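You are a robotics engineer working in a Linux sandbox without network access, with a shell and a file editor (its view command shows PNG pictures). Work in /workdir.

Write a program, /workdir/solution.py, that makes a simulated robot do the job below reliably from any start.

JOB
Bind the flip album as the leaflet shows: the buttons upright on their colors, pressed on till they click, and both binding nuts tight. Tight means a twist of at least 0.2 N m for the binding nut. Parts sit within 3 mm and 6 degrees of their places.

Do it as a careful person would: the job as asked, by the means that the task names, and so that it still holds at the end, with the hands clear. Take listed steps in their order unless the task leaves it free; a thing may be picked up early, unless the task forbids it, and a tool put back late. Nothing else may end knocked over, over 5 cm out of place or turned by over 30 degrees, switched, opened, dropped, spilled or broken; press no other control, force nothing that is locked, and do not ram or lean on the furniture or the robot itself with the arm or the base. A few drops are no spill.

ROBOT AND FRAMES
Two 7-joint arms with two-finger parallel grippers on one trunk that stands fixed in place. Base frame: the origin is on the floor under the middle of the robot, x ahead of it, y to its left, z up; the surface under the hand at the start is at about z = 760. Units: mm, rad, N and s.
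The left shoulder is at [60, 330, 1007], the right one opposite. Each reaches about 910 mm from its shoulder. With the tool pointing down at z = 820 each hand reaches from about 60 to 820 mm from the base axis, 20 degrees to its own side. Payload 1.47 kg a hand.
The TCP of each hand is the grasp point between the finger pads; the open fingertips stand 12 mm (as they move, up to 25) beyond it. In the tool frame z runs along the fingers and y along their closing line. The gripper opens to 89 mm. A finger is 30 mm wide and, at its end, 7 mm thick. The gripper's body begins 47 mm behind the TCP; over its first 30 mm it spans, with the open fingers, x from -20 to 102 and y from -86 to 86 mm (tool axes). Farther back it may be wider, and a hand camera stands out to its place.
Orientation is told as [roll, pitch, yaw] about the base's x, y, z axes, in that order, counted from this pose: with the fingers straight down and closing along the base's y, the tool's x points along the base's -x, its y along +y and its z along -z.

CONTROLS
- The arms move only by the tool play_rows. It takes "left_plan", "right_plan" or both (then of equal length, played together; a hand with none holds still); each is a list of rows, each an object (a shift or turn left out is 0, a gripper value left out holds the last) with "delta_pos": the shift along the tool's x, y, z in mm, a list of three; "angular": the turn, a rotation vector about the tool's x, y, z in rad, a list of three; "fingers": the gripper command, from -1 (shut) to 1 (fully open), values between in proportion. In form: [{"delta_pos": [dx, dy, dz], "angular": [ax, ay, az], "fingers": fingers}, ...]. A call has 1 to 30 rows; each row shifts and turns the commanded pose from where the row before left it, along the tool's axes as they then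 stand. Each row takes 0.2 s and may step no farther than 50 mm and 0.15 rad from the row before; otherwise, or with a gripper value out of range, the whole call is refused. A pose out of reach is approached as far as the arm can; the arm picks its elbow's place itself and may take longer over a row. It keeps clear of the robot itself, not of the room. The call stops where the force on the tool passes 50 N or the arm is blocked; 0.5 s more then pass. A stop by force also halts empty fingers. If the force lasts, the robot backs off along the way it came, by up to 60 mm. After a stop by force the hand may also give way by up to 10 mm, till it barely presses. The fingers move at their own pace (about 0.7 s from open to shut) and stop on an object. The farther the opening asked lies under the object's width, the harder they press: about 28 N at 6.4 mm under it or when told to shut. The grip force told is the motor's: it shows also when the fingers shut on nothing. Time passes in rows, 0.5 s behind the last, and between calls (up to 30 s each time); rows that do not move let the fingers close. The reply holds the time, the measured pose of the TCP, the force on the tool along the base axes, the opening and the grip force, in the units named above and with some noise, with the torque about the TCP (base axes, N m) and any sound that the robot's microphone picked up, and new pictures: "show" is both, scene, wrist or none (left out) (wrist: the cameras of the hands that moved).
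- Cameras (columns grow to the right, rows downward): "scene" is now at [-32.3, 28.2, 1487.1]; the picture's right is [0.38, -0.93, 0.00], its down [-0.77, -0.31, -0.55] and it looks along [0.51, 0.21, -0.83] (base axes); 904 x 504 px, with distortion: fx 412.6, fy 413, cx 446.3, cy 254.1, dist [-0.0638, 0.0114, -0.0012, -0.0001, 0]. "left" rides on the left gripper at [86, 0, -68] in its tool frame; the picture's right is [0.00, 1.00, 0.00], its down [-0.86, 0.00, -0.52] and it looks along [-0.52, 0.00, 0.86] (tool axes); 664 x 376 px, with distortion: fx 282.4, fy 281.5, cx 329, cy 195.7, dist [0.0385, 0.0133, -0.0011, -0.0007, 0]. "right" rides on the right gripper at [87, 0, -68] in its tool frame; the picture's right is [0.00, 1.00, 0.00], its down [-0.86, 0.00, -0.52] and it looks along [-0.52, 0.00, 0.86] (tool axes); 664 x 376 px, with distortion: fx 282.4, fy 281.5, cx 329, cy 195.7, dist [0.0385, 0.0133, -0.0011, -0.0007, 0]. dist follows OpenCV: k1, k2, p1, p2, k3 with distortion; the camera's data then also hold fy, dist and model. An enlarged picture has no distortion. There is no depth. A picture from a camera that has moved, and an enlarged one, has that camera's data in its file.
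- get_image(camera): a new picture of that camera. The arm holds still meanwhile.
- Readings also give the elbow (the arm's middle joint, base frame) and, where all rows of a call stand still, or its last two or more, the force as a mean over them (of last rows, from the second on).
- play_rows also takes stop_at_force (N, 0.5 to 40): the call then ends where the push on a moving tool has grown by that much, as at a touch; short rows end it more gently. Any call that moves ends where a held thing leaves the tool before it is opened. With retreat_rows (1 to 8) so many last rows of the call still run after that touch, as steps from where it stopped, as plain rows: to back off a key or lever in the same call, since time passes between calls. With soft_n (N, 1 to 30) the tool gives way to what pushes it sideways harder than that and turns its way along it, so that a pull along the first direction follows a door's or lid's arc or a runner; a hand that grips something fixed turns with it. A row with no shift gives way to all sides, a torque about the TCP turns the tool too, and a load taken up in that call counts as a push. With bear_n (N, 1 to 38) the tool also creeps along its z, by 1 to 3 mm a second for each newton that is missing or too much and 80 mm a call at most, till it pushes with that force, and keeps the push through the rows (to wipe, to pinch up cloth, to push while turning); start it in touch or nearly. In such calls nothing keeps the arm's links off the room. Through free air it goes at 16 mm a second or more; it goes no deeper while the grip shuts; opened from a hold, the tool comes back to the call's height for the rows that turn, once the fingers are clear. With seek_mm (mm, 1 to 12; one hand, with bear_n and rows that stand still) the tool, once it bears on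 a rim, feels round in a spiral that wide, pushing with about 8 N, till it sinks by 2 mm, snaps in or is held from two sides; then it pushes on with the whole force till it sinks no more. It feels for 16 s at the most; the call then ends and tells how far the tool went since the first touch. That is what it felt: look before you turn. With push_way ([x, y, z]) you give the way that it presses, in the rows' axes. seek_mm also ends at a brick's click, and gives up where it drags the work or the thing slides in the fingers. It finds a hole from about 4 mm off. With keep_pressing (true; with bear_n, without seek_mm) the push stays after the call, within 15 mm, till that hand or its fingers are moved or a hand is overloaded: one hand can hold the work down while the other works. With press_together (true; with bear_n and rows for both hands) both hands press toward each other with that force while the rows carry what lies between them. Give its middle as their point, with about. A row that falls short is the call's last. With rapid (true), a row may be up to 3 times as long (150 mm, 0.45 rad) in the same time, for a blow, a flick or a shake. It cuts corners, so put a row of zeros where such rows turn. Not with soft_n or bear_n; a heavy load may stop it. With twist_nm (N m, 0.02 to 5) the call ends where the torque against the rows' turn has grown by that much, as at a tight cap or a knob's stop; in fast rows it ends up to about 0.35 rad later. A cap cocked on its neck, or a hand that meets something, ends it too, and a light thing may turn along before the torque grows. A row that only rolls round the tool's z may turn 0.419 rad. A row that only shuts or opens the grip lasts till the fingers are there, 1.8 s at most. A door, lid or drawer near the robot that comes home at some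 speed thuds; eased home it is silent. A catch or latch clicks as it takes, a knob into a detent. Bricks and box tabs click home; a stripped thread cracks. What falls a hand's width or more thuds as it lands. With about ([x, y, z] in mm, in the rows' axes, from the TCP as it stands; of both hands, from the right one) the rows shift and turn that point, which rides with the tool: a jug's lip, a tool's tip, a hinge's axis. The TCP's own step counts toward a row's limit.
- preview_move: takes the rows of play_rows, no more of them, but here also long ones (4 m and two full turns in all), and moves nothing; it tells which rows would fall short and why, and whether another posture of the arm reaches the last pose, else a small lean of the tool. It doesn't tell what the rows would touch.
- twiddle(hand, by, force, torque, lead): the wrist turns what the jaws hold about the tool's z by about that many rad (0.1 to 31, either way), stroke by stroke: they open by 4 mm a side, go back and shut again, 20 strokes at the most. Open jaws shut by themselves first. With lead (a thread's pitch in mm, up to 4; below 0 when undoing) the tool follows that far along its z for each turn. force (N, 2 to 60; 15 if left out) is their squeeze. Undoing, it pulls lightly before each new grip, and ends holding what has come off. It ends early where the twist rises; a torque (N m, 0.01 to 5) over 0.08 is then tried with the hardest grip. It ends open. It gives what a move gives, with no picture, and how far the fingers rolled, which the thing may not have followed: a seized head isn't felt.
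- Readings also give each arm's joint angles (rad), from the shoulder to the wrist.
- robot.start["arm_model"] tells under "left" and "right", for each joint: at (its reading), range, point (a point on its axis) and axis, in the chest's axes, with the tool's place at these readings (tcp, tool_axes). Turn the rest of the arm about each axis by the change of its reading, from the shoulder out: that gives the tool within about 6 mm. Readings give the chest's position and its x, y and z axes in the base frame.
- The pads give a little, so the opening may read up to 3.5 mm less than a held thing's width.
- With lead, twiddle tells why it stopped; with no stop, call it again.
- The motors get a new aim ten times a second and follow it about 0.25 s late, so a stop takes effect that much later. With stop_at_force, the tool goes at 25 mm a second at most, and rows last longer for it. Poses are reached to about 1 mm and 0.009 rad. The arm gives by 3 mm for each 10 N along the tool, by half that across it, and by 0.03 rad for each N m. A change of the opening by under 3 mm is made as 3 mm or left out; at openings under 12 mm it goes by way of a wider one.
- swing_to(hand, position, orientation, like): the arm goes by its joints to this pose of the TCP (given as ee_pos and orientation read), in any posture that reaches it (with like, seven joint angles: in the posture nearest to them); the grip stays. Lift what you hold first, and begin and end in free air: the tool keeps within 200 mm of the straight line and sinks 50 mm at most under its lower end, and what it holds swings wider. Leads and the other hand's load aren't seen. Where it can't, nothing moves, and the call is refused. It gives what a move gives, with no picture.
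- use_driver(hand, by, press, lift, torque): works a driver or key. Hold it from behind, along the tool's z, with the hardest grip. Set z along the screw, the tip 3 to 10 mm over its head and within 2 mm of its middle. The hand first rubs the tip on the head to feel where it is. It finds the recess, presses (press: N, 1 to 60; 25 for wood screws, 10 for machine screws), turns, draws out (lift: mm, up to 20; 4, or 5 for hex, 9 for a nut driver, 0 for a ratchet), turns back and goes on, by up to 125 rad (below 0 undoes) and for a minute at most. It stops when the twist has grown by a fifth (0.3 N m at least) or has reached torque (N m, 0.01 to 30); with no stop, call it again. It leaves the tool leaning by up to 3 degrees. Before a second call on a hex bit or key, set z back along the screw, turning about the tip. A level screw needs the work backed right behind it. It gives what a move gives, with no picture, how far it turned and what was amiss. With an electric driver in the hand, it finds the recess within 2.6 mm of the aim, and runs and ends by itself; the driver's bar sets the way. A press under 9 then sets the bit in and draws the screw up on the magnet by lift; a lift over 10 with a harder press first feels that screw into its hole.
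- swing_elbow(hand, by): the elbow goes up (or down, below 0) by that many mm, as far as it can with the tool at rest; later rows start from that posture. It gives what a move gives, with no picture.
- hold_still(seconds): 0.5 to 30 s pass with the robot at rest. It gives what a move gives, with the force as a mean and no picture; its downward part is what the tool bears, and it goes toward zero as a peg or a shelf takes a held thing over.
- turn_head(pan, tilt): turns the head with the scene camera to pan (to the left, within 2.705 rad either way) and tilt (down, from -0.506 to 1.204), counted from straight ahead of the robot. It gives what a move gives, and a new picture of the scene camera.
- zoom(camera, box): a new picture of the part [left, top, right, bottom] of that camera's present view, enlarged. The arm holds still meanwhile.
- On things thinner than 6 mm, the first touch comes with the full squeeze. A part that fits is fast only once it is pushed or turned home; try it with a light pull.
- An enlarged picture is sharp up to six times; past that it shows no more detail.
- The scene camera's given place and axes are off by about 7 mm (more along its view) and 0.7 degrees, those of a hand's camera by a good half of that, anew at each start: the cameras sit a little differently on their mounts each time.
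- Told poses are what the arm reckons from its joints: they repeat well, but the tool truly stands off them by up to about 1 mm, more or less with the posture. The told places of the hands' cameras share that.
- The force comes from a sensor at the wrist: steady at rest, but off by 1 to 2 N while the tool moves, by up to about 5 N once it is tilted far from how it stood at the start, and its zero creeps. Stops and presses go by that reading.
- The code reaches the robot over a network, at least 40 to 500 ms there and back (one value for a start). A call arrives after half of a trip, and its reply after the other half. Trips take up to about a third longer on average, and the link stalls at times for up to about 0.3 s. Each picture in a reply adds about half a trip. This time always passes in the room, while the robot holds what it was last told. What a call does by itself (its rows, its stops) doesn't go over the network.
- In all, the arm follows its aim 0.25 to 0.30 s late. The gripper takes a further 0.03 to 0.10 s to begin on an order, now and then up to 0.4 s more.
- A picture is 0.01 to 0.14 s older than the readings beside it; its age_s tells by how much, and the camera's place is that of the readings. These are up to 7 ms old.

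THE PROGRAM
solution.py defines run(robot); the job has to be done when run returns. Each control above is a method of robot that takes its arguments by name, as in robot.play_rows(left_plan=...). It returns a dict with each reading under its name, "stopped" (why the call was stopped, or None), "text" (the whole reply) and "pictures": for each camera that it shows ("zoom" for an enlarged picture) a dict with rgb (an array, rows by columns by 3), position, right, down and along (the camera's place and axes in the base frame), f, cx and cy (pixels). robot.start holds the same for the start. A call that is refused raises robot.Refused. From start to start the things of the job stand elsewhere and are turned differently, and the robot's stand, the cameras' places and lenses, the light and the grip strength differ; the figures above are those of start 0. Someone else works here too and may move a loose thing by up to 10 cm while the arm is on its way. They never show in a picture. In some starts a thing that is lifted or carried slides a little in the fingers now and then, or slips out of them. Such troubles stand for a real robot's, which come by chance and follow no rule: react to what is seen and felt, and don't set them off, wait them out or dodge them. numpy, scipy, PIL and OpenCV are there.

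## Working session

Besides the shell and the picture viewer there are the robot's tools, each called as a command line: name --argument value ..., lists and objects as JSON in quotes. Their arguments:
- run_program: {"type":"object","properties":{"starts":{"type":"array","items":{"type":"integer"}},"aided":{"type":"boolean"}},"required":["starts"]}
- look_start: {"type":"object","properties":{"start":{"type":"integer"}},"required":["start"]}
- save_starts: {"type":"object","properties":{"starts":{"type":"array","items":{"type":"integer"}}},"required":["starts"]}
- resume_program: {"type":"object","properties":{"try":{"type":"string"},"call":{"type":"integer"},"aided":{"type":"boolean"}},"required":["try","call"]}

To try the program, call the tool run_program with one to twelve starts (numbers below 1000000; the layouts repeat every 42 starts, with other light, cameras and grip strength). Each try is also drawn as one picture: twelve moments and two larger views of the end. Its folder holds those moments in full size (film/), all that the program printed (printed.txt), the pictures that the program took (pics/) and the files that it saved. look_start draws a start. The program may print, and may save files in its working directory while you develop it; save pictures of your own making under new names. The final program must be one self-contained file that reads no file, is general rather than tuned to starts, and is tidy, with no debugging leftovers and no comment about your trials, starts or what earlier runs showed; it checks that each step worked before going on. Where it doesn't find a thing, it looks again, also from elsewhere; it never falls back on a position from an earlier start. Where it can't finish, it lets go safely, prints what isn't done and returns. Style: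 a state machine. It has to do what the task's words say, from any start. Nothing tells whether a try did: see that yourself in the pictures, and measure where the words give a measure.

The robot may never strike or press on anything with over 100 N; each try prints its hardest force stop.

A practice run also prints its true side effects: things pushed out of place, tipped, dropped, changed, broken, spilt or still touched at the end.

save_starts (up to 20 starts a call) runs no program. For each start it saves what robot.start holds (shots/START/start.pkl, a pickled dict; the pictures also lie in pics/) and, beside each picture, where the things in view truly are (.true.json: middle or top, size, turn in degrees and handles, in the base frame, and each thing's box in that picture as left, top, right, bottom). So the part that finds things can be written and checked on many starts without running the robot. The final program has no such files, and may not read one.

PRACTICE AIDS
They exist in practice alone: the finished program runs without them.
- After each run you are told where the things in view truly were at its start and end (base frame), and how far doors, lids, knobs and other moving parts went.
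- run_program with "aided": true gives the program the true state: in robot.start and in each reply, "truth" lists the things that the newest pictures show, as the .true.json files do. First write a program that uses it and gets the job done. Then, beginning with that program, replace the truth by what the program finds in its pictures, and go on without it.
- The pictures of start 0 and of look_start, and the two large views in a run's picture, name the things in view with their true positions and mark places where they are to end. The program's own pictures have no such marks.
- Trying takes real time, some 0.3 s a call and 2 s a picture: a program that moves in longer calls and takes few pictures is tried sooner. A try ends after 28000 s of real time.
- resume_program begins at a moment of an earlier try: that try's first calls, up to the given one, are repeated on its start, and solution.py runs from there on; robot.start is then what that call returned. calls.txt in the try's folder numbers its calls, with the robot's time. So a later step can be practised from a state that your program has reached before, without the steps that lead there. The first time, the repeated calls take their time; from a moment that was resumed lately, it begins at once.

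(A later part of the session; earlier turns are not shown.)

```bash
cd /workdir && cat src/50_hand.py src/60_plan.py; cat dev/wrap.py
```

```text
# ---------------------------------------------------------------- the robot

def fingertip(opening):
    """How far the fingertips stand beyond the TCP."""
    return np.sqrt(55 ** 2 - (opening / 2 - 9) ** 2) - 30.04


def finger_command(opening):
    return float(np.clip(2 * opening / FULL_OPENING - 1, -1, 1))


def finger_outline(opening):
    """The fingers' edges that the hand camera sees, in the tool frame."""
    z, edges = fingertip(opening) - 0.18 * ((opening - 20) / 69) ** 2, []
    for s in (-1, 1):
        y = s * (opening / 2 + 0.06)
        edges += [line((14.6, y + s * 2.5, z - 0.33), (14.6, y + s * 6, z - 0.33), 0.5),
                  line((16, y + s * 6.85, z - 3), (16, y + s * 6.85, z - 13), 0.7),
                  line((-11, y, z - 0.53), (11, y, z - 0.53), 1.0),
                  line((-14.86, y, z - 6), (-14.86, y, z - 32), 1.0),
                  line((7.66, y + s * 13.87, z - 5.19), (7.66, y + s * 13.87, z - 14.19), 0.7),
                  line((7.66, y + s * 8, z - 3.19), (7.66, y + s * 10.5, z - 3.19), 0.4)]
    return joined(*edges)


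@lru_cache(None)
def gripper_body(width, opening):
    """Points on the gripper's underside, in the tool frame, as it goes from opening to width."""
    z, inner, outer = fingertip(width), width / 2, opening / 2
    side = np.vstack([
        lattice(span(-15.5, 15.5, 2.5), span(inner + 0.5, outer + 6.8, 2.5), [z]),
        lattice([-15.5, 15.5], [inner + 0.5, outer + 6.8], span(z - 4, z - 40, 4)),
        lattice([-15.5, 15.5], span(inner + 0.5, outer + 20, 5), span(z - 44, -47, 5)),
        lattice(span(-8, 8, 4), [outer + 10.5, outer + 14], [z - 5]),
        *(lattice(span(-15, 15, 5), span(outer + near, outer + far, 5), [z - rise])
          for near, far, rise in ((0, 20, 41), (20, 32, 50), (32, 53, 60)))])
    return np.vstack([side, side * (1, -1, 1), lattice(span(-28, 28, 6), span(-54, 54, 6), [-47]),
                      lattice(span(30, 104, 6), span(-30, 30, 6), [-55]),
                      lattice([-50, 50, 104], [-50, 50], [-100]), lattice([-60], span(-45, 45, 10), span(-100, -320, 12))])


def tool_at(place, yaw, lean=(0, 0, 0)):
    return pose(place, lean) @ level(0, 0, 0, yaw) @ DOWN


def heading(tool):
    return yaw_of(tool @ DOWN)


def tool_tilt(tools):
    return np.arccos(np.clip(-tools[..., 2, 2], -1, 1))


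def screwing(tool, axis, by, step):
    """The tool's poses as it turns a nut down an upright post through this point."""
    return [raised(turned(tool, axis, -turn * UP), -turn * THREAD_PITCH / (2 * np.pi)) for turn in span(0, by, step)[1:]]


class Link:
    """The robot's controls; keeps the latest readings and the sounds heard."""

    def __init__(self, robot):
        self.robot, self.now = robot, dict(robot.start)
        self.lenses = dict(robot.start['pictures'])
        self.heard = ''

    def call(self, control, **arguments):
        try:
            reply = getattr(self.robot, control)(**arguments)
        except self.robot.Refused as refusal:
            raise Setback(f'{control} was refused: {refusal}') from refusal
        self.now.update(reply)
        self.heard += str(reply.get('heard') or '')
        return reply

    def zoom(self, camera, camera_pose, points):
        """An enlarged picture of the part of a camera's view that holds these points."""
        lens = self.lenses[camera]
        size = np.array(lens['rgb'].shape[1::-1])
        d = moved(np.linalg.inv(camera_pose), points)
        ray = np.clip(d[:, :2] / np.maximum(d[:, 2:], 1.0), -1.5, 1.5)
        uv = ray * (1 + lens['dist'][0] * (ray * ray).sum(1, keepdims=True)) * lens['f'] + (lens['cx'], lens['cy'])
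        extent = size * np.clip((np.ptp(uv, axis=0) / size).max(), 1 / 6, 1)
        corner = np.clip((uv.min(0) + uv.max(0) - extent) / 2, 0, size - extent)
        return self.call('zoom', camera=camera, box=[int(v) for v in (*corner, *(corner + extent))])['pictures']['zoom']


Load = namedtuple('Load', 'kind pose width')  # a held part, with its pose in the tool frame


class Hand:
    """One arm with its gripper and camera."""

    def __init__(self, link, name):
        self.link, self.name = link, name
        self.side = 1 if name == 'left' else -1
        self.shoulder = SHOULDER * (1, self.side, 1)
        self.mount = pose(CAMERA_PLACE, (0, -CAMERA_TILT, 0)) @ level(0, 0, 0, np.pi / 2)
        self.calibrated = False
        self.aim = self.pose    # where the tool should stand, given what it was last told
        self.load = self.lost = None

    def reading(self, name):
        return self.link.now[f'{self.name}_{name}']

    @property
    def pose(self):
        return pose(self.reading('ee_pos'), Rotation.from_euler('xyz', self.reading('orientation')).as_rotvec()) @ DOWN

    @property
    def opening(self):
        return self.reading('gripper_width')

    @property
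    def force(self):
        return np.array(self.reading('ft_force'))

    @property
    def push(self):
        return self.force[2]

    @property
    def twist(self):
        return self.reading('torque')[2]

    @property
    def wound(self):
        """Whether the shoulder or the forearm has turned round toward the end of its range."""
        return np.abs(self.reading('joint angles'))[[0, 4]].max() > 2

    @property
    def carried(self):
        return Part(self.load.kind, self.pose @ self.load.pose)

    def body(self, opening=None):
        """Points on the gripper, as it goes to that opening, and on its load, in the tool frame."""
        points = gripper_body(*sorted((round(self.opening), round(opening or self.opening))))
        return np.vstack([points, moved(self.load.pose, self.load.kind.body[::5])]) if self.load else points

    def fingertips(self):
        """Points on the ends of the fingers."""
        points = self.body()
        return moved(self.pose, points[points[:, 2] > points[:, 2].max() - 1])

    def bearing(self, tool):
        wrist = moved(tool, (0, 0, -WRIST_LENGTH)) - self.shoulder
        return np.arctan2(wrist[1], wrist[0])

    def roll(self, tool):
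        """Where the last joint stands in its range at this pose, counted like the yaw."""
        return wrapped(heading(tool) + np.pi - self.bearing(tool))

    def present_roll(self):
        joint = self.side * self.reading('joint angles')[6]
        return joint + wrapped(self.roll(self.pose) - joint)

    def reaches(self, tool):
        wrist = (moved(tool, (0, 0, -WRIST_LENGTH)) - self.shoulder) @ tool[:3, :3]
        return (np.hypot(np.hypot(*wrist[:2]) - SHOULDER_OFFSET, wrist[2]) <= ARM_LENGTH
                and np.linalg.norm(wrist) >= FOLDED_LENGTH and abs(self.roll(tool)) <= MAX_ROLL)

    def at_ease(self, tool):
        """Whether the wrist stays well within its range; it allows a steep lean only toward the side."""
        roll = abs(self.roll(tool))
        return roll < 2.1 and (roll > 1.45 or tool_tilt(tool) < MOST_TOOL_TILT)

    def rest_pose(self):
        place = PARK * (1, self.side, 1)
        return tool_at(place, np.clip(self.present_roll(), -2, 2) - np.pi + self.bearing(tool_at(place, 0)))

    def way(self, goal, step):
        """Poses on the straight way to goal; the hand turns the way round that its last joint allows."""
        start = self.aim
        turn, sweep = wrapped(heading(goal) - heading(start)), wrapped(self.bearing(goal) - self.bearing(start))
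        if abs(turn - sweep) > 0.3:
            turn = self.roll(goal) - self.present_roll() + sweep
        shift, lean = goal[:3, 3] - start[:3, 3], lean_of(start @ DOWN)
        tip = lean_of(goal @ DOWN) - lean
        n = int(max(np.linalg.norm(shift) / step, (abs(turn) + np.linalg.norm(tip)) / 0.14)) + 1
        return [tool_at(start[:3, 3] + t * shift, heading(start) + t * turn, lean + t * tip)
                for t in np.arange(1, n + 1) / n]

    def play(self, poses, opening=None, **limit):
        """Moves through the poses, or up to a limit of the force; returns whether it met that."""
        rows, last = [], self.aim
        for goal in poses:
            jump = goal[:3, 3] - last[:3, 3]
            for share in np.linspace(1, 0, int(np.linalg.norm(jump) / 45) + 2)[1:]:
                reached = shifted(goal, -share * jump)
                step, last = np.linalg.inv(last) @ reached, reached
                rows.append({'delta_pos': step[:3, 3].tolist(), 'angular': turn_of(step).tolist()})
        if opening is not None:
            rows[0]['fingers'] = finger_command(opening)
        for first in range(0, len(rows), 30):
            stopped = self.link.call('play_rows', **{f'{self.name}_plan': rows[first:first + 30]}, **limit)['stopped']
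            self.aim = self.pose
            if self.load and not self.holds(self.load.width):
                self.lost, self.load = self.carried, None
                raise Setback(f'the {self.lost.kind.name} slipped out of the fingers')
            if stopped and limit and 'force' in stopped:
                return True
            if stopped:
                raise Setback(stopped)
        miss = np.linalg.inv(last) @ self.pose
        if np.linalg.norm(miss[:3, 3]) > 15:
            raise Setback(f'the {self.name} arm fell short')
        if np.linalg.norm(miss[:3, 3]) < 2.5 and np.linalg.norm(turn_of(miss)) < 0.02:
            self.aim = last @ pose(0.4 * miss[:3, 3], 0.3 * turn_of(miss))
        return False

    def go(self, goal, step=25.0, **limit):
        return self.play(self.way(goal, step), **limit)

    def travel(self, goal, relief, opening=None):
        """Goes over everything in the way, and ends at goal or as far over it as keeps it clear."""
        if self.reading('joint angles')[1] < LOW_ELBOW and not self.wound:
            self.link.call('swing_elbow', hand=self.name, by=200)
        body = self.body(opening)
        poses = [shifted(T, -relief.board[:3, 0] * relief.overreach(moved(T, body)))
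                 for T in (self.aim, *self.way(goal, 25.0))]
        lifts = [max(0, CLEARANCE - relief.room(points, 8), LOWEST_TRAVEL - points[:, 2].min())
                 for points in (moved(T, body) for T in poses)]
        lifts = np.array(lifts) + [T[2, 3] for T in poses]
        ridge = np.minimum(np.maximum.accumulate(lifts), np.maximum.accumulate(lifts[::-1])[::-1])
        heights = [*maximum_filter1d(ridge, 3), ridge[-1]]  # it is up a step early, and stays up a step longer
        self.play([raised(T, z - T[2, 3]) for T, z in zip([*poses, poses[-1]], heights)], opening)

    def straighten(self):
        """Swings to the place of rest from near by, into the posture from which the arm reaches out best."""
        rest = self.rest_pose()
        if np.linalg.norm(self.pose[:3, 3] - rest[:3, 3]) > 150:
            raise Setback(f'the {self.name} arm does not get to its place of rest')
        with suppress(Setback):
            self.link.call('swing_to', hand=self.name, position=rest[:3, 3].tolist(), orientation=[0, 0, float(heading(rest))],
                           like=[*POSTURE, float(self.side * self.roll(rest))])
        self.aim = self.pose

    def approach(self, goal, up, heights, touch=TOUCH):
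        """Comes down along up toward goal, righting itself at each of these heights, till it touches
        something. Returns the height at which it ends."""
        free = self.push
        for height in heights:
            ahead = (self.pose[:3, 3] - goal[:3, 3]) @ up - height
            touched = self.go(shifted(goal, height * up), np.clip(ahead / 8, 0.7, 5.0), stop_at_force=touch)
            if touched or self.push - free > touch / 2:
                break
        return (self.pose[:3, 3] - goal[:3, 3]) @ up

    def coax(self, free):
        """Presses lightly on what the load has caught on, and gives way to the side to which that pushes it,
        till the force is back at free. Returns how far it has given way."""
        start = goal = raised(self.aim, GIVE * (self.push - free[2] - TOUCH - 1))
        for _ in range(5):
            self.go(goal, 1.0)
            force = self.force - free
            if force[2] < 1:
                break
            goal = shifted(goal, force * (1, 1, 0) * 0.6 / max(0.6, np.hypot(*force[:2])))
        return goal[:3, 3] - start[:3, 3]

    def ease(self, free=0.0):
        """Backs off till the push is no longer much over free."""
        for _ in range(3):
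            if self.push - free > TOUCH:
                self.go(raised(self.aim, GIVE * (self.push - free - 1)))

    def grip(self, opening):
        self.link.call('play_rows', **{f'{self.name}_plan': [{'fingers': finger_command(opening)}]})

    def twiddle(self, by):
        """Turns a nut down stroke by stroke, by so many rad or till it meets its seat."""
        self.link.call('twiddle', hand=self.name, by=by, torque=0.08, lead=THREAD_PITCH)
        self.aim = self.pose

    def wrench(self, axis, width):
        """Turns a nut with the hardest grip, a little at a time, till it resists enough or turns out to run
        free. Returns the greatest twist felt."""
        free, twists = self.twist, [0.0]
        self.grip(0)
        for tool in screwing(self.aim, axis, 1.5, 0.08) if self.holds(width) else ():
            self.play([tool])
            twists.append(self.twist - free)
            if twists[-1] > NUT_TWIST or (len(twists) > 4 and max(twists) < 0.05):
                break
        return max(twists)

    def holds(self, width):
        return width - 4 < self.opening < width + 4

    def release(self):
        """Lets go of the load, and returns it as it lies."""
        part, width = self.carried, self.load.width
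        self.load = None
        self.grip(width + RELEASE)
        return part

    def sighting_poses(self, tools, points, room):
        """Those of the tool's poses at which the camera sees these points with so much room past the hand."""
        body = cKDTree(self.body())
        for tool in tools:
            ahead = moved(np.linalg.inv(tool @ self.mount), points)
            rays = moved(self.mount, np.linspace(0.3 * ahead, ahead, 40))
            if np.all(np.abs(ahead[:, :2]) < np.multiply((1.0, 0.55), ahead[:, 2:])) and body.query(rays)[0].min() > room:
                yield tool

    def view(self, points, margin):
        """An enlarged picture of these points, with a margin round them."""
        corners = np.vstack([points + side for side in ring(margin, 8)])
        picture = self.link.zoom(self.name, self.pose @ self.mount, corners)
        return View(picture, self.pose @ self.mount)

    def view_past(self, points, margin):
        """The same of things beyond the hand: what the fingers and their load hide is left out."""
        view, y, z = self.view(points, margin), self.opening / 2, fingertip(self.opening)
        finger = np.vstack([lattice([-15.5, 16.5], [y, y + 7.5], [z, z - 50]), lattice([-8, 8], [y + 15], [z - 3, z - 50])])
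        for side in (-1, 1):
            view.hide(moved(self.pose, finger * (1, side, 1)))
        if self.load:
            view.hide(self.carried.body)
< truncated lines 320-379 >
... grasp.tool, body)[:, 2].min())


class Planner:
    """Finds ways to move one part. The first of the hands is preferred; so are closing lines other than
    the shunned ones, and fingers that keep away from what stands behind the board."""

    def __init__(self, bench, hands, shunned, part, ignoring=()):
        self.bench, self.hands, self.shunned, self.part = bench, hands, shunned, part
        self.relief = bench.relief(without=[part, *ignoring])

    def room(self, grasp, T, gap, margin):
        """How far the gripper stays over everything when it holds the part at T."""
        tool = T @ grasp.tool
        if not (grasp.hand.reaches(tool) and grasp.hand.reaches(raised(tool, 60))):
            return -np.inf
        return self.relief.room(moved(tool, gripper_body(grasp.width, grasp.width + gap)), margin)

    def grasps(self, T, makeshift, most_pitch=np.inf):
        """The proper or the makeshift grasps by which the part can be picked up at T, best first."""
        tools, widths, costs = grips(self.part.kind)
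        placed = T @ tools
        usable = np.flatnonzero(((costs >= MAKESHIFT) == makeshift) & (tool_tilt(tools) <= most_pitch + 0.001)
                                & (tool_tilt(placed) <= MOST_TOOL_TILT))
        costs = costs + 2.5 * tool_tilt(placed) + sum(1.5 * (np.abs(placed[:, :3, 1] @ line) > 0.9) for line in self.shunned)
        fingers = np.linalg.inv(self.bench.board)[0] @ placed
        behind = fingers[:, 3] + 15 * np.abs(fingers[:, 0]) + (widths / 2 + 20) * np.abs(fingers[:, 1]) - BOARD_HALF[0] - 20
        costs += (0.03 + 0.15 * len(self.shunned)) * np.maximum(0, behind)
        totals = costs[usable, None, None] + np.array([0, 0.5])[:, None] + [cost for _, _, cost in APPROACHES]
        for k, hand, approach in zip(*np.unravel_index(np.argsort(totals, axis=None, kind='stable'), totals.shape)):
            gap, margin, _ = APPROACHES[approach]
            grasp = Grasp(self.hands[hand], tools[usable[k]], widths[usable[k]], gap)
            if self.room(grasp, T, gap, margin) >= 0.2:
                yield grasp

    def fits(self, grasp, seat):
        """Whether the part, held like that, can be brought to this pose in the album."""
        kind = self.part.kind
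        return self.room(grasp, seat, 1, kind.seat_margin) >= -kind.seat_drop

    def direct(self, T, makeshift=False):
        """A plan that takes the part from T straight into the album."""
        kind = self.part.kind
        seats = [self.bench.seat().pose @ level(0, 0, 0, turn) for turn in kind.seat_turns]
        for grasp in self.grasps(T, makeshift, kind.seat_tilt):
            best_roll = MAX_ROLL if kind is NUT else grasp.hand.roll(T @ grasp.tool) / 2
            for seat in sorted(seats, key=lambda seat: abs(grasp.hand.roll(seat @ grasp.tool) - best_roll)):
                if self.fits(grasp, seat):
                    return Plan(self.part, grasp, seat, 'bind')
        return None

    def free_spots(self, perched):
        """Level poses with room for the part, on the bare board or perched on the spacers' rails: the roomy ones
        first, and of those the ones near the album."""
        kind, board = self.part.kind, self.bench.board
        body, spots = kind.body[::23] + kind.depth * UP, []
        places = lattice(span(-90, 90, 10), span(-360, 360, 15), [0])
        if perched:
            places = [moved(np.linalg.inv(board) @ riser.pose, (0, side * RAIL_Y, -SPACER.depth))
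                      for riser in self.bench.risers if riser.kind is SPACER for side in (-1, 1)]
        for x, y, z in places:
            for turn in ALL_ROUND[::2]:
                spot = level(x, y, z, turn)
                if np.all(np.abs(moved(spot, body)[:, :2]) < np.array(BOARD_HALF) - 20):
                    margins = [m for m in (8, 20, 30) if self.relief.room(moved(board @ spot, body), m) > -0.5]
                    if margins:
                        spots.append((np.hypot(x, y) - 6 * margins[-1], board @ spot))
                    elif kind.round:
                        break
        return [spot for _, spot in sorted(spots, key=lambda spot: spot[0])]

    def leads_on(self, T):
        """Whether the part can be bound from T or, if it is overturned there, be turned on."""
        T = at_rest(self.part.kind, T)
        if tilt_of(T) > MOST_TOOL_TILT:
            return any(self.grasps(T, False))
        return self.direct(T) or self.part.kind.depth < 4 and self.direct(T, True)

    def relay(self, grasps, onward=True, far_from=()):
        """A plan that sets the part down on a free spot far from these parts; with onward, on one from where
        the job goes on."""
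        kind, verdicts = self.part.kind, {}
        drops = sorted(((drop(kind, grasp), grasp) for grasp in islice(grasps, 400)), key=lambda pair: pair[0])
        drops = [pair for pair in drops[:12] if pair[0] <= (RIGHTING_DROP if kind.round else MOST_DROP)]
        if not drops:
            return None
        perched = onward and kind is WASHER and tilt_of(laid_down(kind, drops[0][1])) > 3  # for the fingers to get under it
        spots = [T for T in self.free_spots(perched) if all(apart(T, part.pose) > 150 for part in far_from)]
        for height, grasp in drops:
            for T in spots @ laid_down(kind, grasp) if spots else ():
                room = self.room(grasp, T, RELEASE, 4) if grasp.hand.at_ease(T @ grasp.tool) else -np.inf
                key = T.round(1).tobytes()
                if room >= -height:
                    if onward and key not in verdicts and len(verdicts) < 40:
                        verdicts[key] = self.leads_on(T)
                    if not onward or verdicts.get(key):
                        return Plan(self.part, grasp, raised(T, max(0, -room)), 'relay')
        return None

    def drag(self):
        """A plan that drags the part, with the fingertips on its top, to a bare spot where it can be picked up."""
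        kind, T, tips = self.part.kind, self.part.pose, gripper_body(TIP_OPENING, TIP_OPENING)
        lying = T if tilt_of(T) > (MOST_TOOL_TILT if kind.round else np.pi / 2) else levelled(T)
        lying = raised(lying, BOARD_Z - moved(lying, kind.body)[:, 2].min())
        surface = Relief(self.bench.board, np.inf, self.part.body)
        tools = [tool_at(self.part.middle + aside, turn)
                 for aside, turn in product(ring(0, 1) + ring(6, 8) + ring(12, 8), ALL_ROUND)]
        tools = [raised(tool, -surface.room(moved(tool, tips))) for tool in tools]
        tools = [tool for tool in tools if self.relief.room(moved(tool, tips), 1) > 1]
        for distance, direction in product(span(15, 125, 10), ring(1, 16) if tools else ()):
            shifts, goal = span(4, distance, 4)[:, None, None] * direction, shifted(lying, distance * direction)
            if (abs(self.relief.room(moved(goal, kind.body[::5]))) < 0.5 and self.relief.room(self.part.body[::5] + shifts).min() > -2.5
                    and (self.direct(goal) or any(self.relay(self.grasps(goal, way), False) for way in {False, kind.depth < 4}))):
                for tool, hand in product(tools, self.hands):
                    if (hand.reaches(tool) and hand.reaches(shifted(tool, distance * direction + 60 * UP))
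                            and self.relief.room(moved(tool, tips) + shifts, 1).min() > 1):
                        return Plan(self.part, Grasp(hand, np.linalg.inv(T) @ tool, TIP_OPENING, 0), goal, 'drag')
        return None


def viewpoints(hand, relief, target, first_heading, distance):
    """Poses from which a hand's camera has a clear view of a point, best first."""
    outward = np.cross((0, 0, 1), hand.shoulder - target)
    for tilt, turn in product((0, 0.2, 0.4, 0.6), sorted(wrapped(ALL_ROUND), key=abs)):
        tool = tool_at(target, first_heading + turn, tilt * outward / np.linalg.norm(outward)) @ level(-20, 0, -distance)
        sight = np.linspace(target, (tool @ hand.mount)[:3, 3], 80)[6:]
        if (hand.reaches(tool) and relief.room(sight, 3) > 0
                and relief.room(moved(tool, gripper_body(LOOKING_OPENING, LOOKING_OPENING)), 8) >= CLEARANCE):
            yield tool




# ================================================================ development wrapper
import pickle, time, traceback, builtins
print = builtins.print
np.set_printoptions(precision=2, suppress=True, linewidth=220)
_log = open('log.txt', 'w')
_job = None
_views = []
def log(*a):
    builtins.print(f"{_job.link.now['t']:7.1f}", *a, file=_log, flush=True)
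def desc(T): return f'{T[:3,3]} yaw {np.degrees(yaw_of(T)):.1f} lean {np.round(np.degrees(lean_of(T)[:2]),1)}'
def truth_of(part):
    n = part.kind.name
    tt = [t for t in (_job.link.now.get('truth') or []) if t['name'].split()[0] == n.split()[0] or n in t['name']]
    if not tt: return ''
    c = part.middle + (part.pose[:3, 2] * 3 if 'page' in n else part.pose[:3, 2] * 2.2 if 'cover' in n else 0)
    t = min(tt, key=lambda t: np.linalg.norm(c - t['centre']))
    return f"| err {c - t['centre']} true yaw {t['yaw']} tilt {t['tilt']}"
def keep(tag, view, kind, T):
    _views.append(dict(tag=tag, t=_job.link.now['t'], jpg=cv2.imencode('.png', view.rgb)[1], camera=view.camera, f=view.f, centre=view.centre,
                       hidden=cv2.imencode('.png', view.hidden)[1], kind=kind, T=T, done=_job.bench.done, album=_job.bench.album, truth=_job.link.now.get('truth'), tool=_job.hand.pose, opening=_job.hand.opening))
_measure, _find_album, _sightings, _find_mark = measure, find_album, sightings, find_mark
_quiet = [False]
def measure(view, part, *a, **k):
    s = _measure(view, part, *a, **k)
    if not _quiet[0]:
        d = np.linalg.inv(part.pose) @ s.part.pose
        log(f'   measure#{len(_views)}', part.kind.name, f'{s.score:.2f}', 'shift', s.part.pose[:3, 3] - part.pose[:3, 3], f'turn {np.degrees(turn_of(d))}', desc(s.part.pose), truth_of(s.part))
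        keep('measure', view, part.kind.name, (part.pose, s.part.pose))
    return s
_measure_loose = measure_loose
def measure_loose(view, part):
    q, _quiet[0] = _quiet[0], True
    try: s = _measure_loose(view, part)
    finally: _quiet[0] = q
    if not q:
        log(f'   measure#{len(_views)}', part.kind.name, f'{s.score:.2f}', 'shift', s.part.middle - part.middle, f'tilt {np.degrees(tilt_of(s.part.pose)):.0f}', desc(s.part.pose), truth_of(s.part))
        keep('measure', view, part.kind.name, (part.pose, s.part.pose))
    return s
def find_mark(hand, outline, T, *within):
    global locate
    l0 = locate
    def l1(view, *a, **k):
        o = l0(view, *a, **k)
        log(f'   mark#{len(_views)} {o[1]:.2f} shift', o[0][:3, 3] - T[:3, 3]); keep('mark', view, outline.__name__, (T, o[0])); return o
    locate = l1
    try: return _find_mark(hand, outline, T, *within)
    finally: locate = l0
def find_album(hand, bench, within):
    T = _find_album(hand, bench, within)
    log('   album shift', T[:3, 3] - bench.album[:3, 3], desc(T))
    return T
_refine = refine
def refine(views, outline, T, spread, reaches):
    o = _refine(views, outline, T, spread, reaches)
    if tuple(reaches) == (0.8, 0.5, 0.3):
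        k = _job.hand.load.kind
        log(f'   holes#{len(_views)} {o[1]:.2f} shift', o[0][:3, 3] - T[:3, 3], 'turn', np.degrees(turn_of(np.linalg.inv(T) @ o[0])), truth_of(Part(k, o[0])))
        for v in views: keep('holes', v, k.name, (T, o[0]))
    return o
def sightings(charts, wanted, known):
    _quiet[0] = True
    try: out = _sightings(charts, wanted, known)
    finally: _quiet[0] = False
    log(f'   sightings#{len(_views)}', len(out), 'of', sum(wanted.values()), 'missing', [k.name for k in wanted - Counter(s.part.kind for s in out)])
    for s in out:
        if len(out) < 6 or s.part.kind.round: log('      ', s.part.kind.name, f'{s.score:.2f}', desc(np.linalg.inv(_job.bench.board) @ s.part.pose), f'tilt {np.degrees(tilt_of(s.part.pose)):.0f}')
    for c in charts: keep('chart', c.view, 'chart', (c.relief.board, c.frame))
    return out
_find_fallen = find_fallen
def find_fallen(chart, part, known, roll):
    view = chart.view
    out = _find_fallen(chart, part, known, roll)
    for s in out: log(f'   fallen#{len(_views)}', part.kind.name, f'{s.score:.2f}', 'shift', s.part.middle - part.middle, desc(s.part.pose), truth_of(s.part))
    keep('fallen', view, part.kind.name, (part.pose, out[0].part.pose if out else part.pose))
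    return out
def run(robot):
    global _job, print
    job = _job = Job(robot)
    call = job.link.call
    ncalls = [0]
    def logged(control, **k):
        r = call(control, **k); ncalls[0] += 1
        h = next((n for n in ('left', 'right') if n + '_plan' in k or k.get('hand') == n), None)
        if h:
            log(f'      c{ncalls[0]}', control[:4], h[0], len(k.get(h + '_plan', [])), k.get('stop_at_force', k.get('twist_nm', '')), np.array(r[h + '_ee_pos']), np.array(r[h + '_orientation']), 'F', np.array(r[h + '_ft_force']), 'w', r[h + '_gripper_width'], r[h + '_grasp_force'],
                r.get('heard') or '', f"q {np.round(r[h + '_joint angles'], 1)}" if len(k.get(h + '_plan', [])) > 10 or control == 'swing_elbow' else '', f"Tz {r[h + '_torque'][2]}" if job.bench and job.bench.done > 15 else '', r.get('fingers rolled', ''), (r['stopped'] or '')[:110])
        return r
    job.link.call = logged
    def traced(name):
        f = getattr(job, name)
        def g():
            log(name.upper(), f'step {job.bench.done if job.bench else -1} (after call {ncalls[0]})')
            t0 = time.process_time()
            try: nxt = f()
            except Setback as e:
                log('!! SETBACK', e)
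                if 'no way' in str(e):
                    b = job.bench; P = lambda ps: [(p.kind.name, p.pose) for p in ps]
                    pickle.dump(dict(board=b.board, album=b.album, done=b.done, wall=b.wall, loose=P(b.loose), risers=P(b.risers), part=P([job.last_seen]), now={k: v for k, v in job.link.now.items() if k != 'pictures'}), open(f"noway{int(job.link.now['t'])}.pkl", 'wb'))
                raise
            if name == 'choose' and job.plan and job.bench.done < 18:
                p = job.plan; g_ = p.grasp
                log('   plan', p.part.kind.name, g_.hand.name, p.way.upper(), 'gap', g_.gap, 'w', g_.width, 'G', desc(g_.tool @ DOWN), 'tool', desc(p.part.pose @ g_.tool @ DOWN), 'goal', desc(p.goal), f'cpu {time.process_time()-t0:.1f}')
            if name == 'calibrate': pass
            return nxt
        return g
    for name in 'survey register choose look drag pick carry unload slide set_down align insert press push swivel start_nut tighten let_go check search recover give_up finish'.split():
        if hasattr(job, name): setattr(job, name, traced(name))
    print_ = print
    print = lambda *a: None if str(a[0]).startswith('Setback') else print_(*a)
    try: job.run()
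    except Exception:
        log(traceback.format_exc()); print(traceback.format_exc()[-600:])
    log('END', job.bench and job.bench.done)
    pickle.dump(_views, open('views.pkl', 'wb'))
```

run_program --starts '[20,21,22,23,24,25,26,27,28,29]'

```text
start 20: the program ran to its end; ended at 1290 s after 559 calls; force stops 0; side effects: none; picture: runs/055_start20/film.png
truly, at the start (base frame, mm): spacer strip middle [487.0, -290.0, 778.0], turned -90.0 degrees; green album page middle [523.0, 195.0, 779.0], turned -90.0 degrees; spacer strip middle [531.0, -290.0, 778.0], turned -90.0 degrees; cream album page middle [627.0, 350.0, 779.0], turned -90.0 degrees; spacer strip middle [575.0, -290.0, 778.0], turned -90.0 degrees; purple album page middle [523.0, -135.0, 779.0], turned -90.0 degrees; spacer strip middle [619.0, -290.0, 778.0], turned -90.0 degrees; orange album page middle [523.0, 350.0, 779.0], turned -90.0 degrees; spacer strip middle [663.0, -290.0, 778.0], turned -90.0 degrees; album front cover middle [627.0, 195.0, 778.0], turned -90.0 degrees; washer middle [495.0, 60.0, 776.0], turned -90.0 degrees; washer middle [495.0, 0.0, 776.0], turned -90.0 degrees; pumpkin button middle [601.0, -101.0, 771.0], turned -26.0 degrees; ghost button middle [706.0, -294.0, 765.0], turned -154.0 degrees; cat button middle [598.0, -155.0, 771.0], turned 144.0 degrees; bat button middle [693.0, 23.0, 770.0], turned 98.0 degrees
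truly, at the end (base frame, mm): spacer strip middle [595.0, 30.0, 816.0], turned -91.0 degrees; green album page middle [575.0, 30.0, 791.0], turned -90.0 degrees; spacer strip middle [595.0, 30.0, 800.0], turned -90.0 degrees; cream album page middle [575.0, 30.0, 799.0], turned -90.0 degrees; spacer strip middle [596.0, 30.0, 784.0], turned -90.0 degrees; purple album page middle [575.0, 30.0, 807.0], turned -90.0 degrees; spacer strip middle [595.0, 30.0, 792.0], turned -90.0 degrees; orange album page middle [575.0, 30.0, 815.0], turned -91.0 degrees; spacer strip middle [595.0, 30.0, 808.0], turned -90.0 degrees; album front cover middle [576.0, 30.0, 822.0], turned -90.0 degrees; washer middle [595.0, 70.0, 823.0], turned -39.0 degrees; washer middle [594.0, -9.0, 823.0], turned -61.0 degrees; pumpkin button middle [563.0, 72.0, 827.0], turned -91.0 degrees; ghost button middle [563.0, 44.0, 827.0], turned -91.0 degrees; cat button middle [563.0, 16.0, 827.0], turned -90.0 degrees; bat button middle [562.0, -12.0, 827.0], turned -91.0 degrees
The album is bound.

start 21: the program ran to its end; ended at 1373 s after 641 calls; force stops 0; side effects: none; picture: runs/055_start21/film.png
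truly, at the start (base frame, mm): spacer strip middle [437.0, -240.0, 778.0], turned -90.0 degrees; green album page middle [473.0, 245.0, 779.0], turned -90.0 degrees; spacer strip middle [481.0, -240.0, 778.0], turned -90.0 degrees; cream album page middle [577.0, 400.0, 779.0], turned -90.0 degrees; spacer strip middle [525.0, -240.0, 778.0], turned -90.0 degrees; purple album page middle [473.0, -85.0, 779.0], turned -90.0 degrees; spacer strip middle [569.0, -240.0, 778.0], turned -90.0 degrees; orange album page middle [473.0, 400.0, 779.0], turned -90.0 degrees; spacer strip middle [613.0, -240.0, 778.0], turned -90.0 degrees; album front cover middle [577.0, 245.0, 778.0], turned -90.0 degrees; washer middle [445.0, 110.0, 776.0], turned -90.0 degrees; washer middle [445.0, 50.0, 776.0], turned -90.0 degrees; pumpkin button middle [644.0, 264.0, 769.0], turned -19.0 degrees; ghost button middle [644.0, 161.0, 769.0], turned -141.0 degrees; cat button middle [550.0, -27.0, 771.0], turned -110.0 degrees; bat button middle [653.0, 22.0, 765.0], turned 30.0 degrees
truly, at the end (base frame, mm): spacer strip middle [545.0, 79.0, 816.0], turned -90.0 degrees; green album page middle [525.0, 80.0, 791.0], turned -90.0 degrees; spacer strip middle [544.0, 79.0, 800.0], turned -90.0 degrees; cream album page middle [524.0, 79.0, 799.0], turned -90.0 degrees; spacer strip middle [545.0, 79.0, 784.0], turned -91.0 degrees; purple album page middle [524.0, 80.0, 807.0], turned -90.0 degrees; spacer strip middle [545.0, 79.0, 792.0], turned -90.0 degrees; orange album page middle [525.0, 79.0, 815.0], turned -90.0 degrees; spacer strip middle [545.0, 80.0, 808.0], turned -90.0 degrees; album front cover middle [525.0, 79.0, 822.0], turned -91.0 degrees; washer middle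 [545.0, 119.0, 823.0], turned 6.0 degrees; washer middle [544.0, 39.0, 823.0], turned -98.0 degrees; pumpkin button middle [512.0, 121.0, 827.0], turned -92.0 degrees; ghost button middle [512.0, 93.0, 827.0], turned -90.0 degrees; cat button middle [512.0, 65.0, 827.0], turned -91.0 degrees; bat button middle [512.0, 37.0, 827.0], turned -93.0 degrees
The album is bound.

start 22: the program ran to its end; ended at 1194 s after 551 calls; force stops 0; side effects: none; picture: runs/055_start22/film.png
truly, at the start (base frame, mm): spacer strip middle [387.0, -140.0, 778.0], turned -90.0 degrees; green album page middle [423.0, 345.0, 779.0], turned -90.0 degrees; spacer strip middle [431.0, -140.0, 778.0], turned -90.0 degrees; cream album page middle [527.0, 500.0, 779.0], turned -90.0 degrees; spacer strip middle [475.0, -140.0, 778.0], turned -90.0 degrees; purple album page middle [423.0, 15.0, 779.0], turned -90.0 degrees; spacer strip middle [519.0, -140.0, 778.0], turned -90.0 degrees; orange album page middle [423.0, 500.0, 779.0], turned -90.0 degrees; spacer strip middle [563.0, -140.0, 778.0], turned -90.0 degrees; album front cover middle [527.0, 345.0, 778.0], turned -90.0 degrees; washer middle [395.0, 210.0, 776.0], turned -90.0 degrees; washer middle [395.0, 150.0, 776.0], turned -90.0 degrees; pumpkin button middle [352.0, 58.0, 768.0], turned -62.0 degrees; ghost button middle [402.0, 248.0, 771.0], turned -57.0 degrees; cat button middle [427.0, -236.0, 768.0], turned 77.0 degrees; bat button middle [598.0, 396.0, 768.0], turned 37.0 degrees
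truly, at the end (base frame, mm): spacer strip middle [495.0, 180.0, 816.0], turned -90.0 degrees; green album page middle [476.0, 180.0, 791.0], turned -90.0 degrees; spacer strip middle [495.0, 180.0, 800.0], turned -90.0 degrees; cream album page middle [475.0, 180.0, 799.0], turned -90.0 degrees; spacer strip middle [496.0, 180.0, 784.0], turned -90.0 degrees; purple album page middle [475.0, 180.0, 807.0], turned -90.0 degrees; spacer strip middle [496.0, 179.0, 792.0], turned -90.0 degrees; orange album page middle [475.0, 179.0, 815.0], turned -90.0 degrees; spacer strip middle [495.0, 179.0, 808.0], turned -90.0 degrees; album front cover middle [475.0, 179.0, 822.0], turned -90.0 degrees; washer middle [495.0, 219.0, 823.0], turned 48.0 degrees; washer middle [495.0, 139.0, 823.0], turned -43.0 degrees; pumpkin button middle [463.0, 221.0, 827.0], turned -90.0 degrees; ghost button middle [462.0, 193.0, 827.0], turned -90.0 degrees; cat button middle [462.0, 165.0, 826.0], turned -90.0 degrees; bat button middle [462.0, 137.0, 826.0], turned -90.0 degrees
The album is bound.

start 23: the program ran to its end; ended at 1168 s after 554 calls; force stops 0; side effects: none; picture: runs/055_start23/film.png
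truly, at the start (base frame, mm): spacer strip middle [437.0, -140.0, 778.0], turned -90.0 degrees; green album page middle [473.0, 345.0, 779.0], turned -90.0 degrees; spacer strip middle [481.0, -140.0, 778.0], turned -90.0 degrees; cream album page middle [577.0, 500.0, 779.0], turned -90.0 degrees; spacer strip middle [525.0, -140.0, 778.0], turned -90.0 degrees; purple album page middle [473.0, 15.0, 779.0], turned -90.0 degrees; spacer strip middle [569.0, -140.0, 778.0], turned -90.0 degrees; orange album page middle [473.0, 500.0, 779.0], turned -90.0 degrees; spacer strip middle [613.0, -140.0, 778.0], turned -90.0 degrees; album front cover middle [577.0, 345.0, 778.0], turned -90.0 degrees; washer middle [445.0, 210.0, 776.0], turned -90.0 degrees; washer middle [445.0, 150.0, 776.0], turned -90.0 degrees; pumpkin button middle [485.0, 158.0, 771.0], turned -177.0 degrees; ghost button middle [492.0, -241.0, 765.0], turned -157.0 degrees; cat button middle [645.0, 63.0, 769.0], turned 94.0 degrees; bat button middle [591.0, -31.0, 771.0], turned -120.0 degrees
truly, at the end (base frame, mm): spacer strip middle [545.0, 180.0, 816.0], turned -90.0 degrees; green album page middle [525.0, 179.0, 791.0], turned -90.0 degrees; spacer strip middle [545.0, 180.0, 800.0], turned -90.0 degrees; cream album page middle [525.0, 179.0, 799.0], turned -90.0 degrees; spacer strip middle [545.0, 179.0, 784.0], turned -91.0 degrees; purple album page middle [525.0, 180.0, 807.0], turned -90.0 degrees; spacer strip middle [545.0, 180.0, 792.0], turned -90.0 degrees; orange album page middle [525.0, 179.0, 815.0], turned -90.0 degrees; spacer strip middle [545.0, 179.0, 808.0], turned -90.0 degrees; album front cover middle [525.0, 180.0, 822.0], turned -90.0 degrees;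 washer middle [546.0, 219.0, 823.0], turned -84.0 degrees; washer middle [545.0, 140.0, 823.0], turned 49.0 degrees; pumpkin button middle [512.0, 222.0, 827.0], turned -90.0 degrees; ghost button middle [512.0, 194.0, 827.0], turned -89.0 degrees; cat button middle [512.0, 166.0, 827.0], turned -90.0 degrees; bat button middle [512.0, 138.0, 827.0], turned -91.0 degrees
The album is bound.

start 24: the program ran to its end; ended at 1453 s after 565 calls; force stops 0; side effects: none; picture: runs/055_start24/film.png
truly, at the start (base frame, mm): spacer strip middle [537.0, -240.0, 778.0], turned -90.0 degrees; green album page middle [573.0, 245.0, 779.0], turned -90.0 degrees; spacer strip middle [581.0, -240.0, 778.0], turned -90.0 degrees; cream album page middle [677.0, 400.0, 779.0], turned -90.0 degrees; spacer strip middle [625.0, -240.0, 778.0], turned -90.0 degrees; purple album page middle [573.0, -85.0, 779.0], turned -90.0 degrees; spacer strip middle [669.0, -240.0, 778.0], turned -90.0 degrees; orange album page middle [573.0, 400.0, 779.0], turned -90.0 degrees; spacer strip middle [713.0, -240.0, 778.0], turned -90.0 degrees; album front cover middle [677.0, 245.0, 778.0], turned -90.0 degrees; washer middle [545.0, 110.0, 776.0], turned -90.0 degrees; washer middle [545.0, 50.0, 776.0], turned -90.0 degrees; pumpkin button middle [512.0, -83.0, 771.0], turned 177.0 degrees; ghost button middle [759.0, -152.0, 765.0], turned 102.0 degrees; cat button middle [710.0, 40.0, 771.0], turned 162.0 degrees; bat button middle [734.0, -39.0, 771.0], turned 164.0 degrees
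truly, at the end (base frame, mm): spacer strip middle [645.0, 79.0, 816.0], turned 90.0 degrees; green album page middle [625.0, 80.0, 791.0], turned -90.0 degrees; spacer strip middle [645.0, 79.0, 800.0], turned 90.0 degrees; cream album page middle [625.0, 79.0, 799.0], turned -90.0 degrees; spacer strip middle [645.0, 80.0, 784.0], turned 90.0 degrees; purple album page middle [625.0, 80.0, 807.0], turned -90.0 degrees; spacer strip middle [645.0, 79.0, 792.0], turned 90.0 degrees; orange album page middle [625.0, 79.0, 815.0], turned -90.0 degrees; spacer strip middle [645.0, 80.0, 808.0], turned 90.0 degrees; album front cover middle [625.0, 80.0, 822.0], turned -90.0 degrees; washer middle [645.0, 119.0, 823.0], turned 52.0 degrees; washer middle [645.0, 39.0, 823.0], turned 52.0 degrees; pumpkin button middle [613.0, 122.0, 827.0], turned -90.0 degrees; ghost button middle [613.0, 94.0, 827.0], turned -89.0 degrees; cat button middle [612.0, 66.0, 827.0], turned -90.0 degrees; bat button middle [612.0, 38.0, 827.0], turned -91.0 degrees
The album is bound.

start 25: the program ran to its end; ended at 1173 s after 569 calls; force stops 0; side effects: none; picture: runs/055_start25/film.png
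truly, at the start (base frame, mm): spacer strip middle [487.0, -90.0, 778.0], turned -90.0 degrees; green album page middle [523.0, 395.0, 779.0], turned -90.0 degrees; spacer strip middle [531.0, -90.0, 778.0], turned -90.0 degrees; cream album page middle [627.0, 550.0, 779.0], turned -90.0 degrees; spacer strip middle [575.0, -90.0, 778.0], turned -90.0 degrees; purple album page middle [523.0, 65.0, 779.0], turned -90.0 degrees; spacer strip middle [619.0, -90.0, 778.0], turned -90.0 degrees; orange album page middle [523.0, 550.0, 779.0], turned -90.0 degrees; spacer strip middle [663.0, -90.0, 778.0], turned -90.0 degrees; album front cover middle [627.0, 395.0, 778.0], turned -90.0 degrees; washer middle [495.0, 260.0, 776.0], turned -90.0 degrees; washer middle [495.0, 200.0, 776.0], turned -90.0 degrees; pumpkin button middle [604.0, 33.0, 771.0], turned -154.0 degrees; ghost button middle [465.0, 39.0, 771.0], turned -159.0 degrees; cat button middle [701.0, 264.0, 768.0], turned 134.0 degrees; bat button middle [479.0, 160.0, 771.0], turned -30.0 degrees
truly, at the end (base frame, mm): spacer strip middle [595.0, 230.0, 808.0], turned -91.0 degrees; green album page middle [576.0, 231.0, 791.0], turned -91.0 degrees; spacer strip middle [596.0, 230.0, 800.0], turned -91.0 degrees; cream album page middle [576.0, 230.0, 799.0], turned -91.0 degrees; spacer strip middle [596.0, 230.0, 784.0], turned -91.0 degrees; purple album page middle [575.0, 230.0, 807.0], turned -91.0 degrees; spacer strip middle [596.0, 230.0, 792.0], turned -91.0 degrees; orange album page middle [575.0, 230.0, 815.0], turned -91.0 degrees; spacer strip middle [595.0, 230.0, 816.0], turned 89.0 degrees; album front cover middle [576.0, 230.0, 822.0], turned -91.0 degrees; washer middle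 [596.0, 270.0, 823.0], turned 48.0 degrees; washer middle [595.0, 190.0, 823.0], turned 49.0 degrees; pumpkin button middle [563.0, 272.0, 827.0], turned -91.0 degrees; ghost button middle [563.0, 244.0, 827.0], turned -90.0 degrees; cat button middle [563.0, 216.0, 827.0], turned -90.0 degrees; bat button middle [562.0, 188.0, 827.0], turned -90.0 degrees
The album is bound.

start 26: the program ran to its end; ended at 1867 s after 779 calls; force stops 0; side effects: none; picture: runs/055_start26/film.png
truly, at the start (base frame, mm): spacer strip middle [487.0, -190.0, 778.0], turned -90.0 degrees; green album page middle [523.0, 295.0, 779.0], turned -90.0 degrees; spacer strip middle [531.0, -190.0, 778.0], turned -90.0 degrees; cream album page middle [627.0, 450.0, 779.0], turned -90.0 degrees; spacer strip middle [575.0, -190.0, 778.0], turned -90.0 degrees; purple album page middle [523.0, -35.0, 779.0], turned -90.0 degrees; spacer strip middle [619.0, -190.0, 778.0], turned -90.0 degrees; orange album page middle [523.0, 450.0, 779.0], turned -90.0 degrees; spacer strip middle [663.0, -190.0, 778.0], turned -90.0 degrees; album front cover middle [627.0, 295.0, 778.0], turned -90.0 degrees; washer middle [495.0, 160.0, 776.0], turned -90.0 degrees; washer middle [495.0, 100.0, 776.0], turned -90.0 degrees; pumpkin button middle [456.0, 200.0, 770.0], turned -113.0 degrees; ghost button middle [683.0, -62.0, 771.0], turned -164.0 degrees; cat button middle [453.0, -236.0, 768.0], turned -116.0 degrees; bat button middle [454.0, 104.0, 769.0], turned 110.0 degrees
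truly, at the end (base frame, mm): spacer strip middle [592.0, 129.0, 816.0], turned -91.0 degrees; green album page middle [571.0, 129.0, 791.0], turned -90.0 degrees; spacer strip middle [591.0, 130.0, 800.0], turned -90.0 degrees; cream album page middle [571.0, 130.0, 799.0], turned -90.0 degrees; spacer strip middle [592.0, 130.0, 784.0], turned 90.0 degrees; purple album page middle [572.0, 130.0, 807.0], turned -90.0 degrees; spacer strip middle [591.0, 130.0, 792.0], turned 90.0 degrees; orange album page middle [572.0, 129.0, 815.0], turned -90.0 degrees; spacer strip middle [592.0, 129.0, 808.0], turned 90.0 degrees; album front cover middle [571.0, 130.0, 822.0], turned -90.0 degrees; washer middle [592.0, 169.0, 823.0], turned 156.0 degrees; washer middle [591.0, 89.0, 823.0], turned -24.0 degrees; pumpkin button middle [558.0, 172.0, 827.0], turned -89.0 degrees; ghost button middle [558.0, 144.0, 827.0], turned -90.0 degrees; cat button middle [558.0, 116.0, 827.0], turned -91.0 degrees; bat button middle [558.0, 88.0, 827.0], turned -92.0 degrees
The album is bound.

start 27: the program ran to its end; ended at 1304 s after 566 calls; force stops 0; side effects: none; picture: runs/055_start27/film.png
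truly, at the start (base frame, mm): spacer strip middle [487.0, -90.0, 778.0], turned -90.0 degrees; green album page middle [523.0, 395.0, 779.0], turned -90.0 degrees; spacer strip middle [531.0, -90.0, 778.0], turned -90.0 degrees; cream album page middle [627.0, 550.0, 779.0], turned -90.0 degrees; spacer strip middle [575.0, -90.0, 778.0], turned -90.0 degrees; purple album page middle [523.0, 65.0, 779.0], turned -90.0 degrees; spacer strip middle [619.0, -90.0, 778.0], turned -90.0 degrees; orange album page middle [523.0, 550.0, 779.0], turned -90.0 degrees; spacer strip middle [663.0, -90.0, 778.0], turned -90.0 degrees; album front cover middle [627.0, 395.0, 778.0], turned -90.0 degrees; washer middle [495.0, 260.0, 776.0], turned -90.0 degrees; washer middle [495.0, 200.0, 776.0], turned -90.0 degrees; pumpkin button middle [453.0, 140.0, 769.0], turned -58.0 degrees; ghost button middle [707.0, 102.0, 765.0], turned -57.0 degrees; cat button middle [637.0, 294.0, 771.0], turned 101.0 degrees; bat button middle [530.0, 203.0, 771.0], turned 161.0 degrees
truly, at the end (base frame, mm): spacer strip middle [595.0, 231.0, 808.0], turned -91.0 degrees; green album page middle [575.0, 231.0, 791.0], turned -91.0 degrees; spacer strip middle [595.0, 231.0, 800.0], turned -91.0 degrees; cream album page middle [576.0, 230.0, 799.0], turned -91.0 degrees; spacer strip middle [596.0, 230.0, 784.0], turned -90.0 degrees; purple album page middle [575.0, 231.0, 807.0], turned -90.0 degrees; spacer strip middle [595.0, 230.0, 792.0], turned -91.0 degrees; orange album page middle [575.0, 230.0, 815.0], turned -90.0 degrees; spacer strip middle [595.0, 231.0, 816.0], turned -90.0 degrees; album front cover middle [575.0, 230.0, 822.0], turned -90.0 degrees; washer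 middle [596.0, 270.0, 823.0], turned -77.0 degrees; washer middle [595.0, 191.0, 823.0], turned 52.0 degrees; pumpkin button middle [563.0, 272.0, 827.0], turned -91.0 degrees; ghost button middle [562.0, 244.0, 827.0], turned -90.0 degrees; cat button middle [562.0, 216.0, 827.0], turned -91.0 degrees; bat button middle [562.0, 188.0, 827.0], turned -92.0 degrees
The album is bound.

start 28: the program ran to its end; ended at 1637 s after 650 calls; force stops 0; side effects: none; picture: runs/055_start28/film.png
truly, at the start (base frame, mm): spacer strip middle [487.0, -140.0, 778.0], turned -90.0 degrees; green album page middle [523.0, 345.0, 779.0], turned -90.0 degrees; spacer strip middle [531.0, -140.0, 778.0], turned -90.0 degrees; cream album page middle [627.0, 500.0, 779.0], turned -90.0 degrees; spacer strip middle [575.0, -140.0, 778.0], turned -90.0 degrees; purple album page middle [523.0, 15.0, 779.0], turned -90.0 degrees; spacer strip middle [619.0, -140.0, 778.0], turned -90.0 degrees; orange album page middle [523.0, 500.0, 779.0], turned -90.0 degrees; spacer strip middle [663.0, -140.0, 778.0], turned -90.0 degrees; album front cover middle [627.0, 345.0, 778.0], turned -90.0 degrees; washer middle [495.0, 210.0, 776.0], turned -90.0 degrees; washer middle [495.0, 150.0, 776.0], turned -90.0 degrees; pumpkin button middle [457.0, -7.0, 770.0], turned 29.0 degrees; ghost button middle [673.0, 30.0, 771.0], turned -22.0 degrees; cat button middle [471.0, -230.0, 769.0], turned -117.0 degrees; bat button middle [698.0, 118.0, 768.0], turned 145.0 degrees
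truly, at the end (base frame, mm): spacer strip middle [595.0, 179.0, 808.0], turned -90.0 degrees; green album page middle [575.0, 179.0, 791.0], turned -90.0 degrees; spacer strip middle [595.0, 178.0, 800.0], turned -90.0 degrees; cream album page middle [575.0, 179.0, 799.0], turned -90.0 degrees; spacer strip middle [595.0, 179.0, 784.0], turned -90.0 degrees; purple album page middle [575.0, 179.0, 807.0], turned -90.0 degrees; spacer strip middle [595.0, 178.0, 792.0], turned 90.0 degrees; orange album page middle [575.0, 179.0, 815.0], turned -90.0 degrees; spacer strip middle [596.0, 178.0, 816.0], turned -91.0 degrees; album front cover middle [575.0, 179.0, 822.0], turned -91.0 degrees; washer middle [596.0, 218.0, 823.0], turned 46.0 degrees; washer middle [595.0, 138.0, 823.0], turned 10.0 degrees; pumpkin button middle [563.0, 221.0, 827.0], turned -90.0 degrees; ghost button middle [563.0, 193.0, 827.0], turned -91.0 degrees; cat button middle [562.0, 165.0, 827.0], turned -91.0 degrees; bat button middle [562.0, 137.0, 827.0], turned -90.0 degrees
The album is bound.

start 29: the program ran to its end; ended at 1345 s after 568 calls; force stops 0; side effects: none; picture: runs/055_start29/film.png
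truly, at the start (base frame, mm): spacer strip middle [487.0, -240.0, 778.0], turned -90.0 degrees; green album page middle [523.0, 245.0, 779.0], turned -90.0 degrees; spacer strip middle [531.0, -240.0, 778.0], turned -90.0 degrees; cream album page middle [627.0, 400.0, 779.0], turned -90.0 degrees; spacer strip middle [575.0, -240.0, 778.0], turned -90.0 degrees; purple album page middle [523.0, -85.0, 779.0], turned -90.0 degrees; spacer strip middle [619.0, -240.0, 778.0], turned -90.0 degrees; orange album page middle [523.0, 400.0, 779.0], turned -90.0 degrees; spacer strip middle [663.0, -240.0, 778.0], turned -90.0 degrees; album front cover middle [627.0, 245.0, 778.0], turned -90.0 degrees; washer middle [495.0, 110.0, 776.0], turned -90.0 degrees; washer middle [495.0, 50.0, 776.0], turned -90.0 degrees; pumpkin button middle [702.0, 177.0, 765.0], turned -39.0 degrees; ghost button middle [697.0, 225.0, 768.0], turned 149.0 degrees; cat button middle [591.0, -6.0, 771.0], turned 135.0 degrees; bat button middle [642.0, -144.0, 771.0], turned 7.0 degrees
truly, at the end (base frame, mm): spacer strip middle [595.0, 81.0, 816.0], turned -90.0 degrees; green album page middle [575.0, 81.0, 791.0], turned -90.0 degrees; spacer strip middle [595.0, 81.0, 800.0], turned -90.0 degrees; cream album page middle [575.0, 81.0, 799.0], turned -90.0 degrees; spacer strip middle [595.0, 81.0, 784.0], turned -90.0 degrees; purple album page middle [575.0, 81.0, 807.0], turned -90.0 degrees; spacer strip middle [595.0, 81.0, 792.0], turned -90.0 degrees; orange album page middle [575.0, 81.0, 815.0], turned -90.0 degrees; spacer strip middle [595.0, 81.0, 808.0], turned -90.0 degrees; album front cover middle [575.0, 80.0, 822.0], turned -89.0 degrees; washer middle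 [596.0, 121.0, 823.0], turned -2.0 degrees; washer middle [595.0, 41.0, 823.0], turned 55.0 degrees; pumpkin button middle [562.0, 122.0, 827.0], turned -90.0 degrees; ghost button middle [562.0, 94.0, 827.0], turned -89.0 degrees; cat button middle [562.0, 66.0, 827.0], turned -89.0 degrees; bat button middle [562.0, 38.0, 827.0], turned -89.0 degrees
The album is bound.
```

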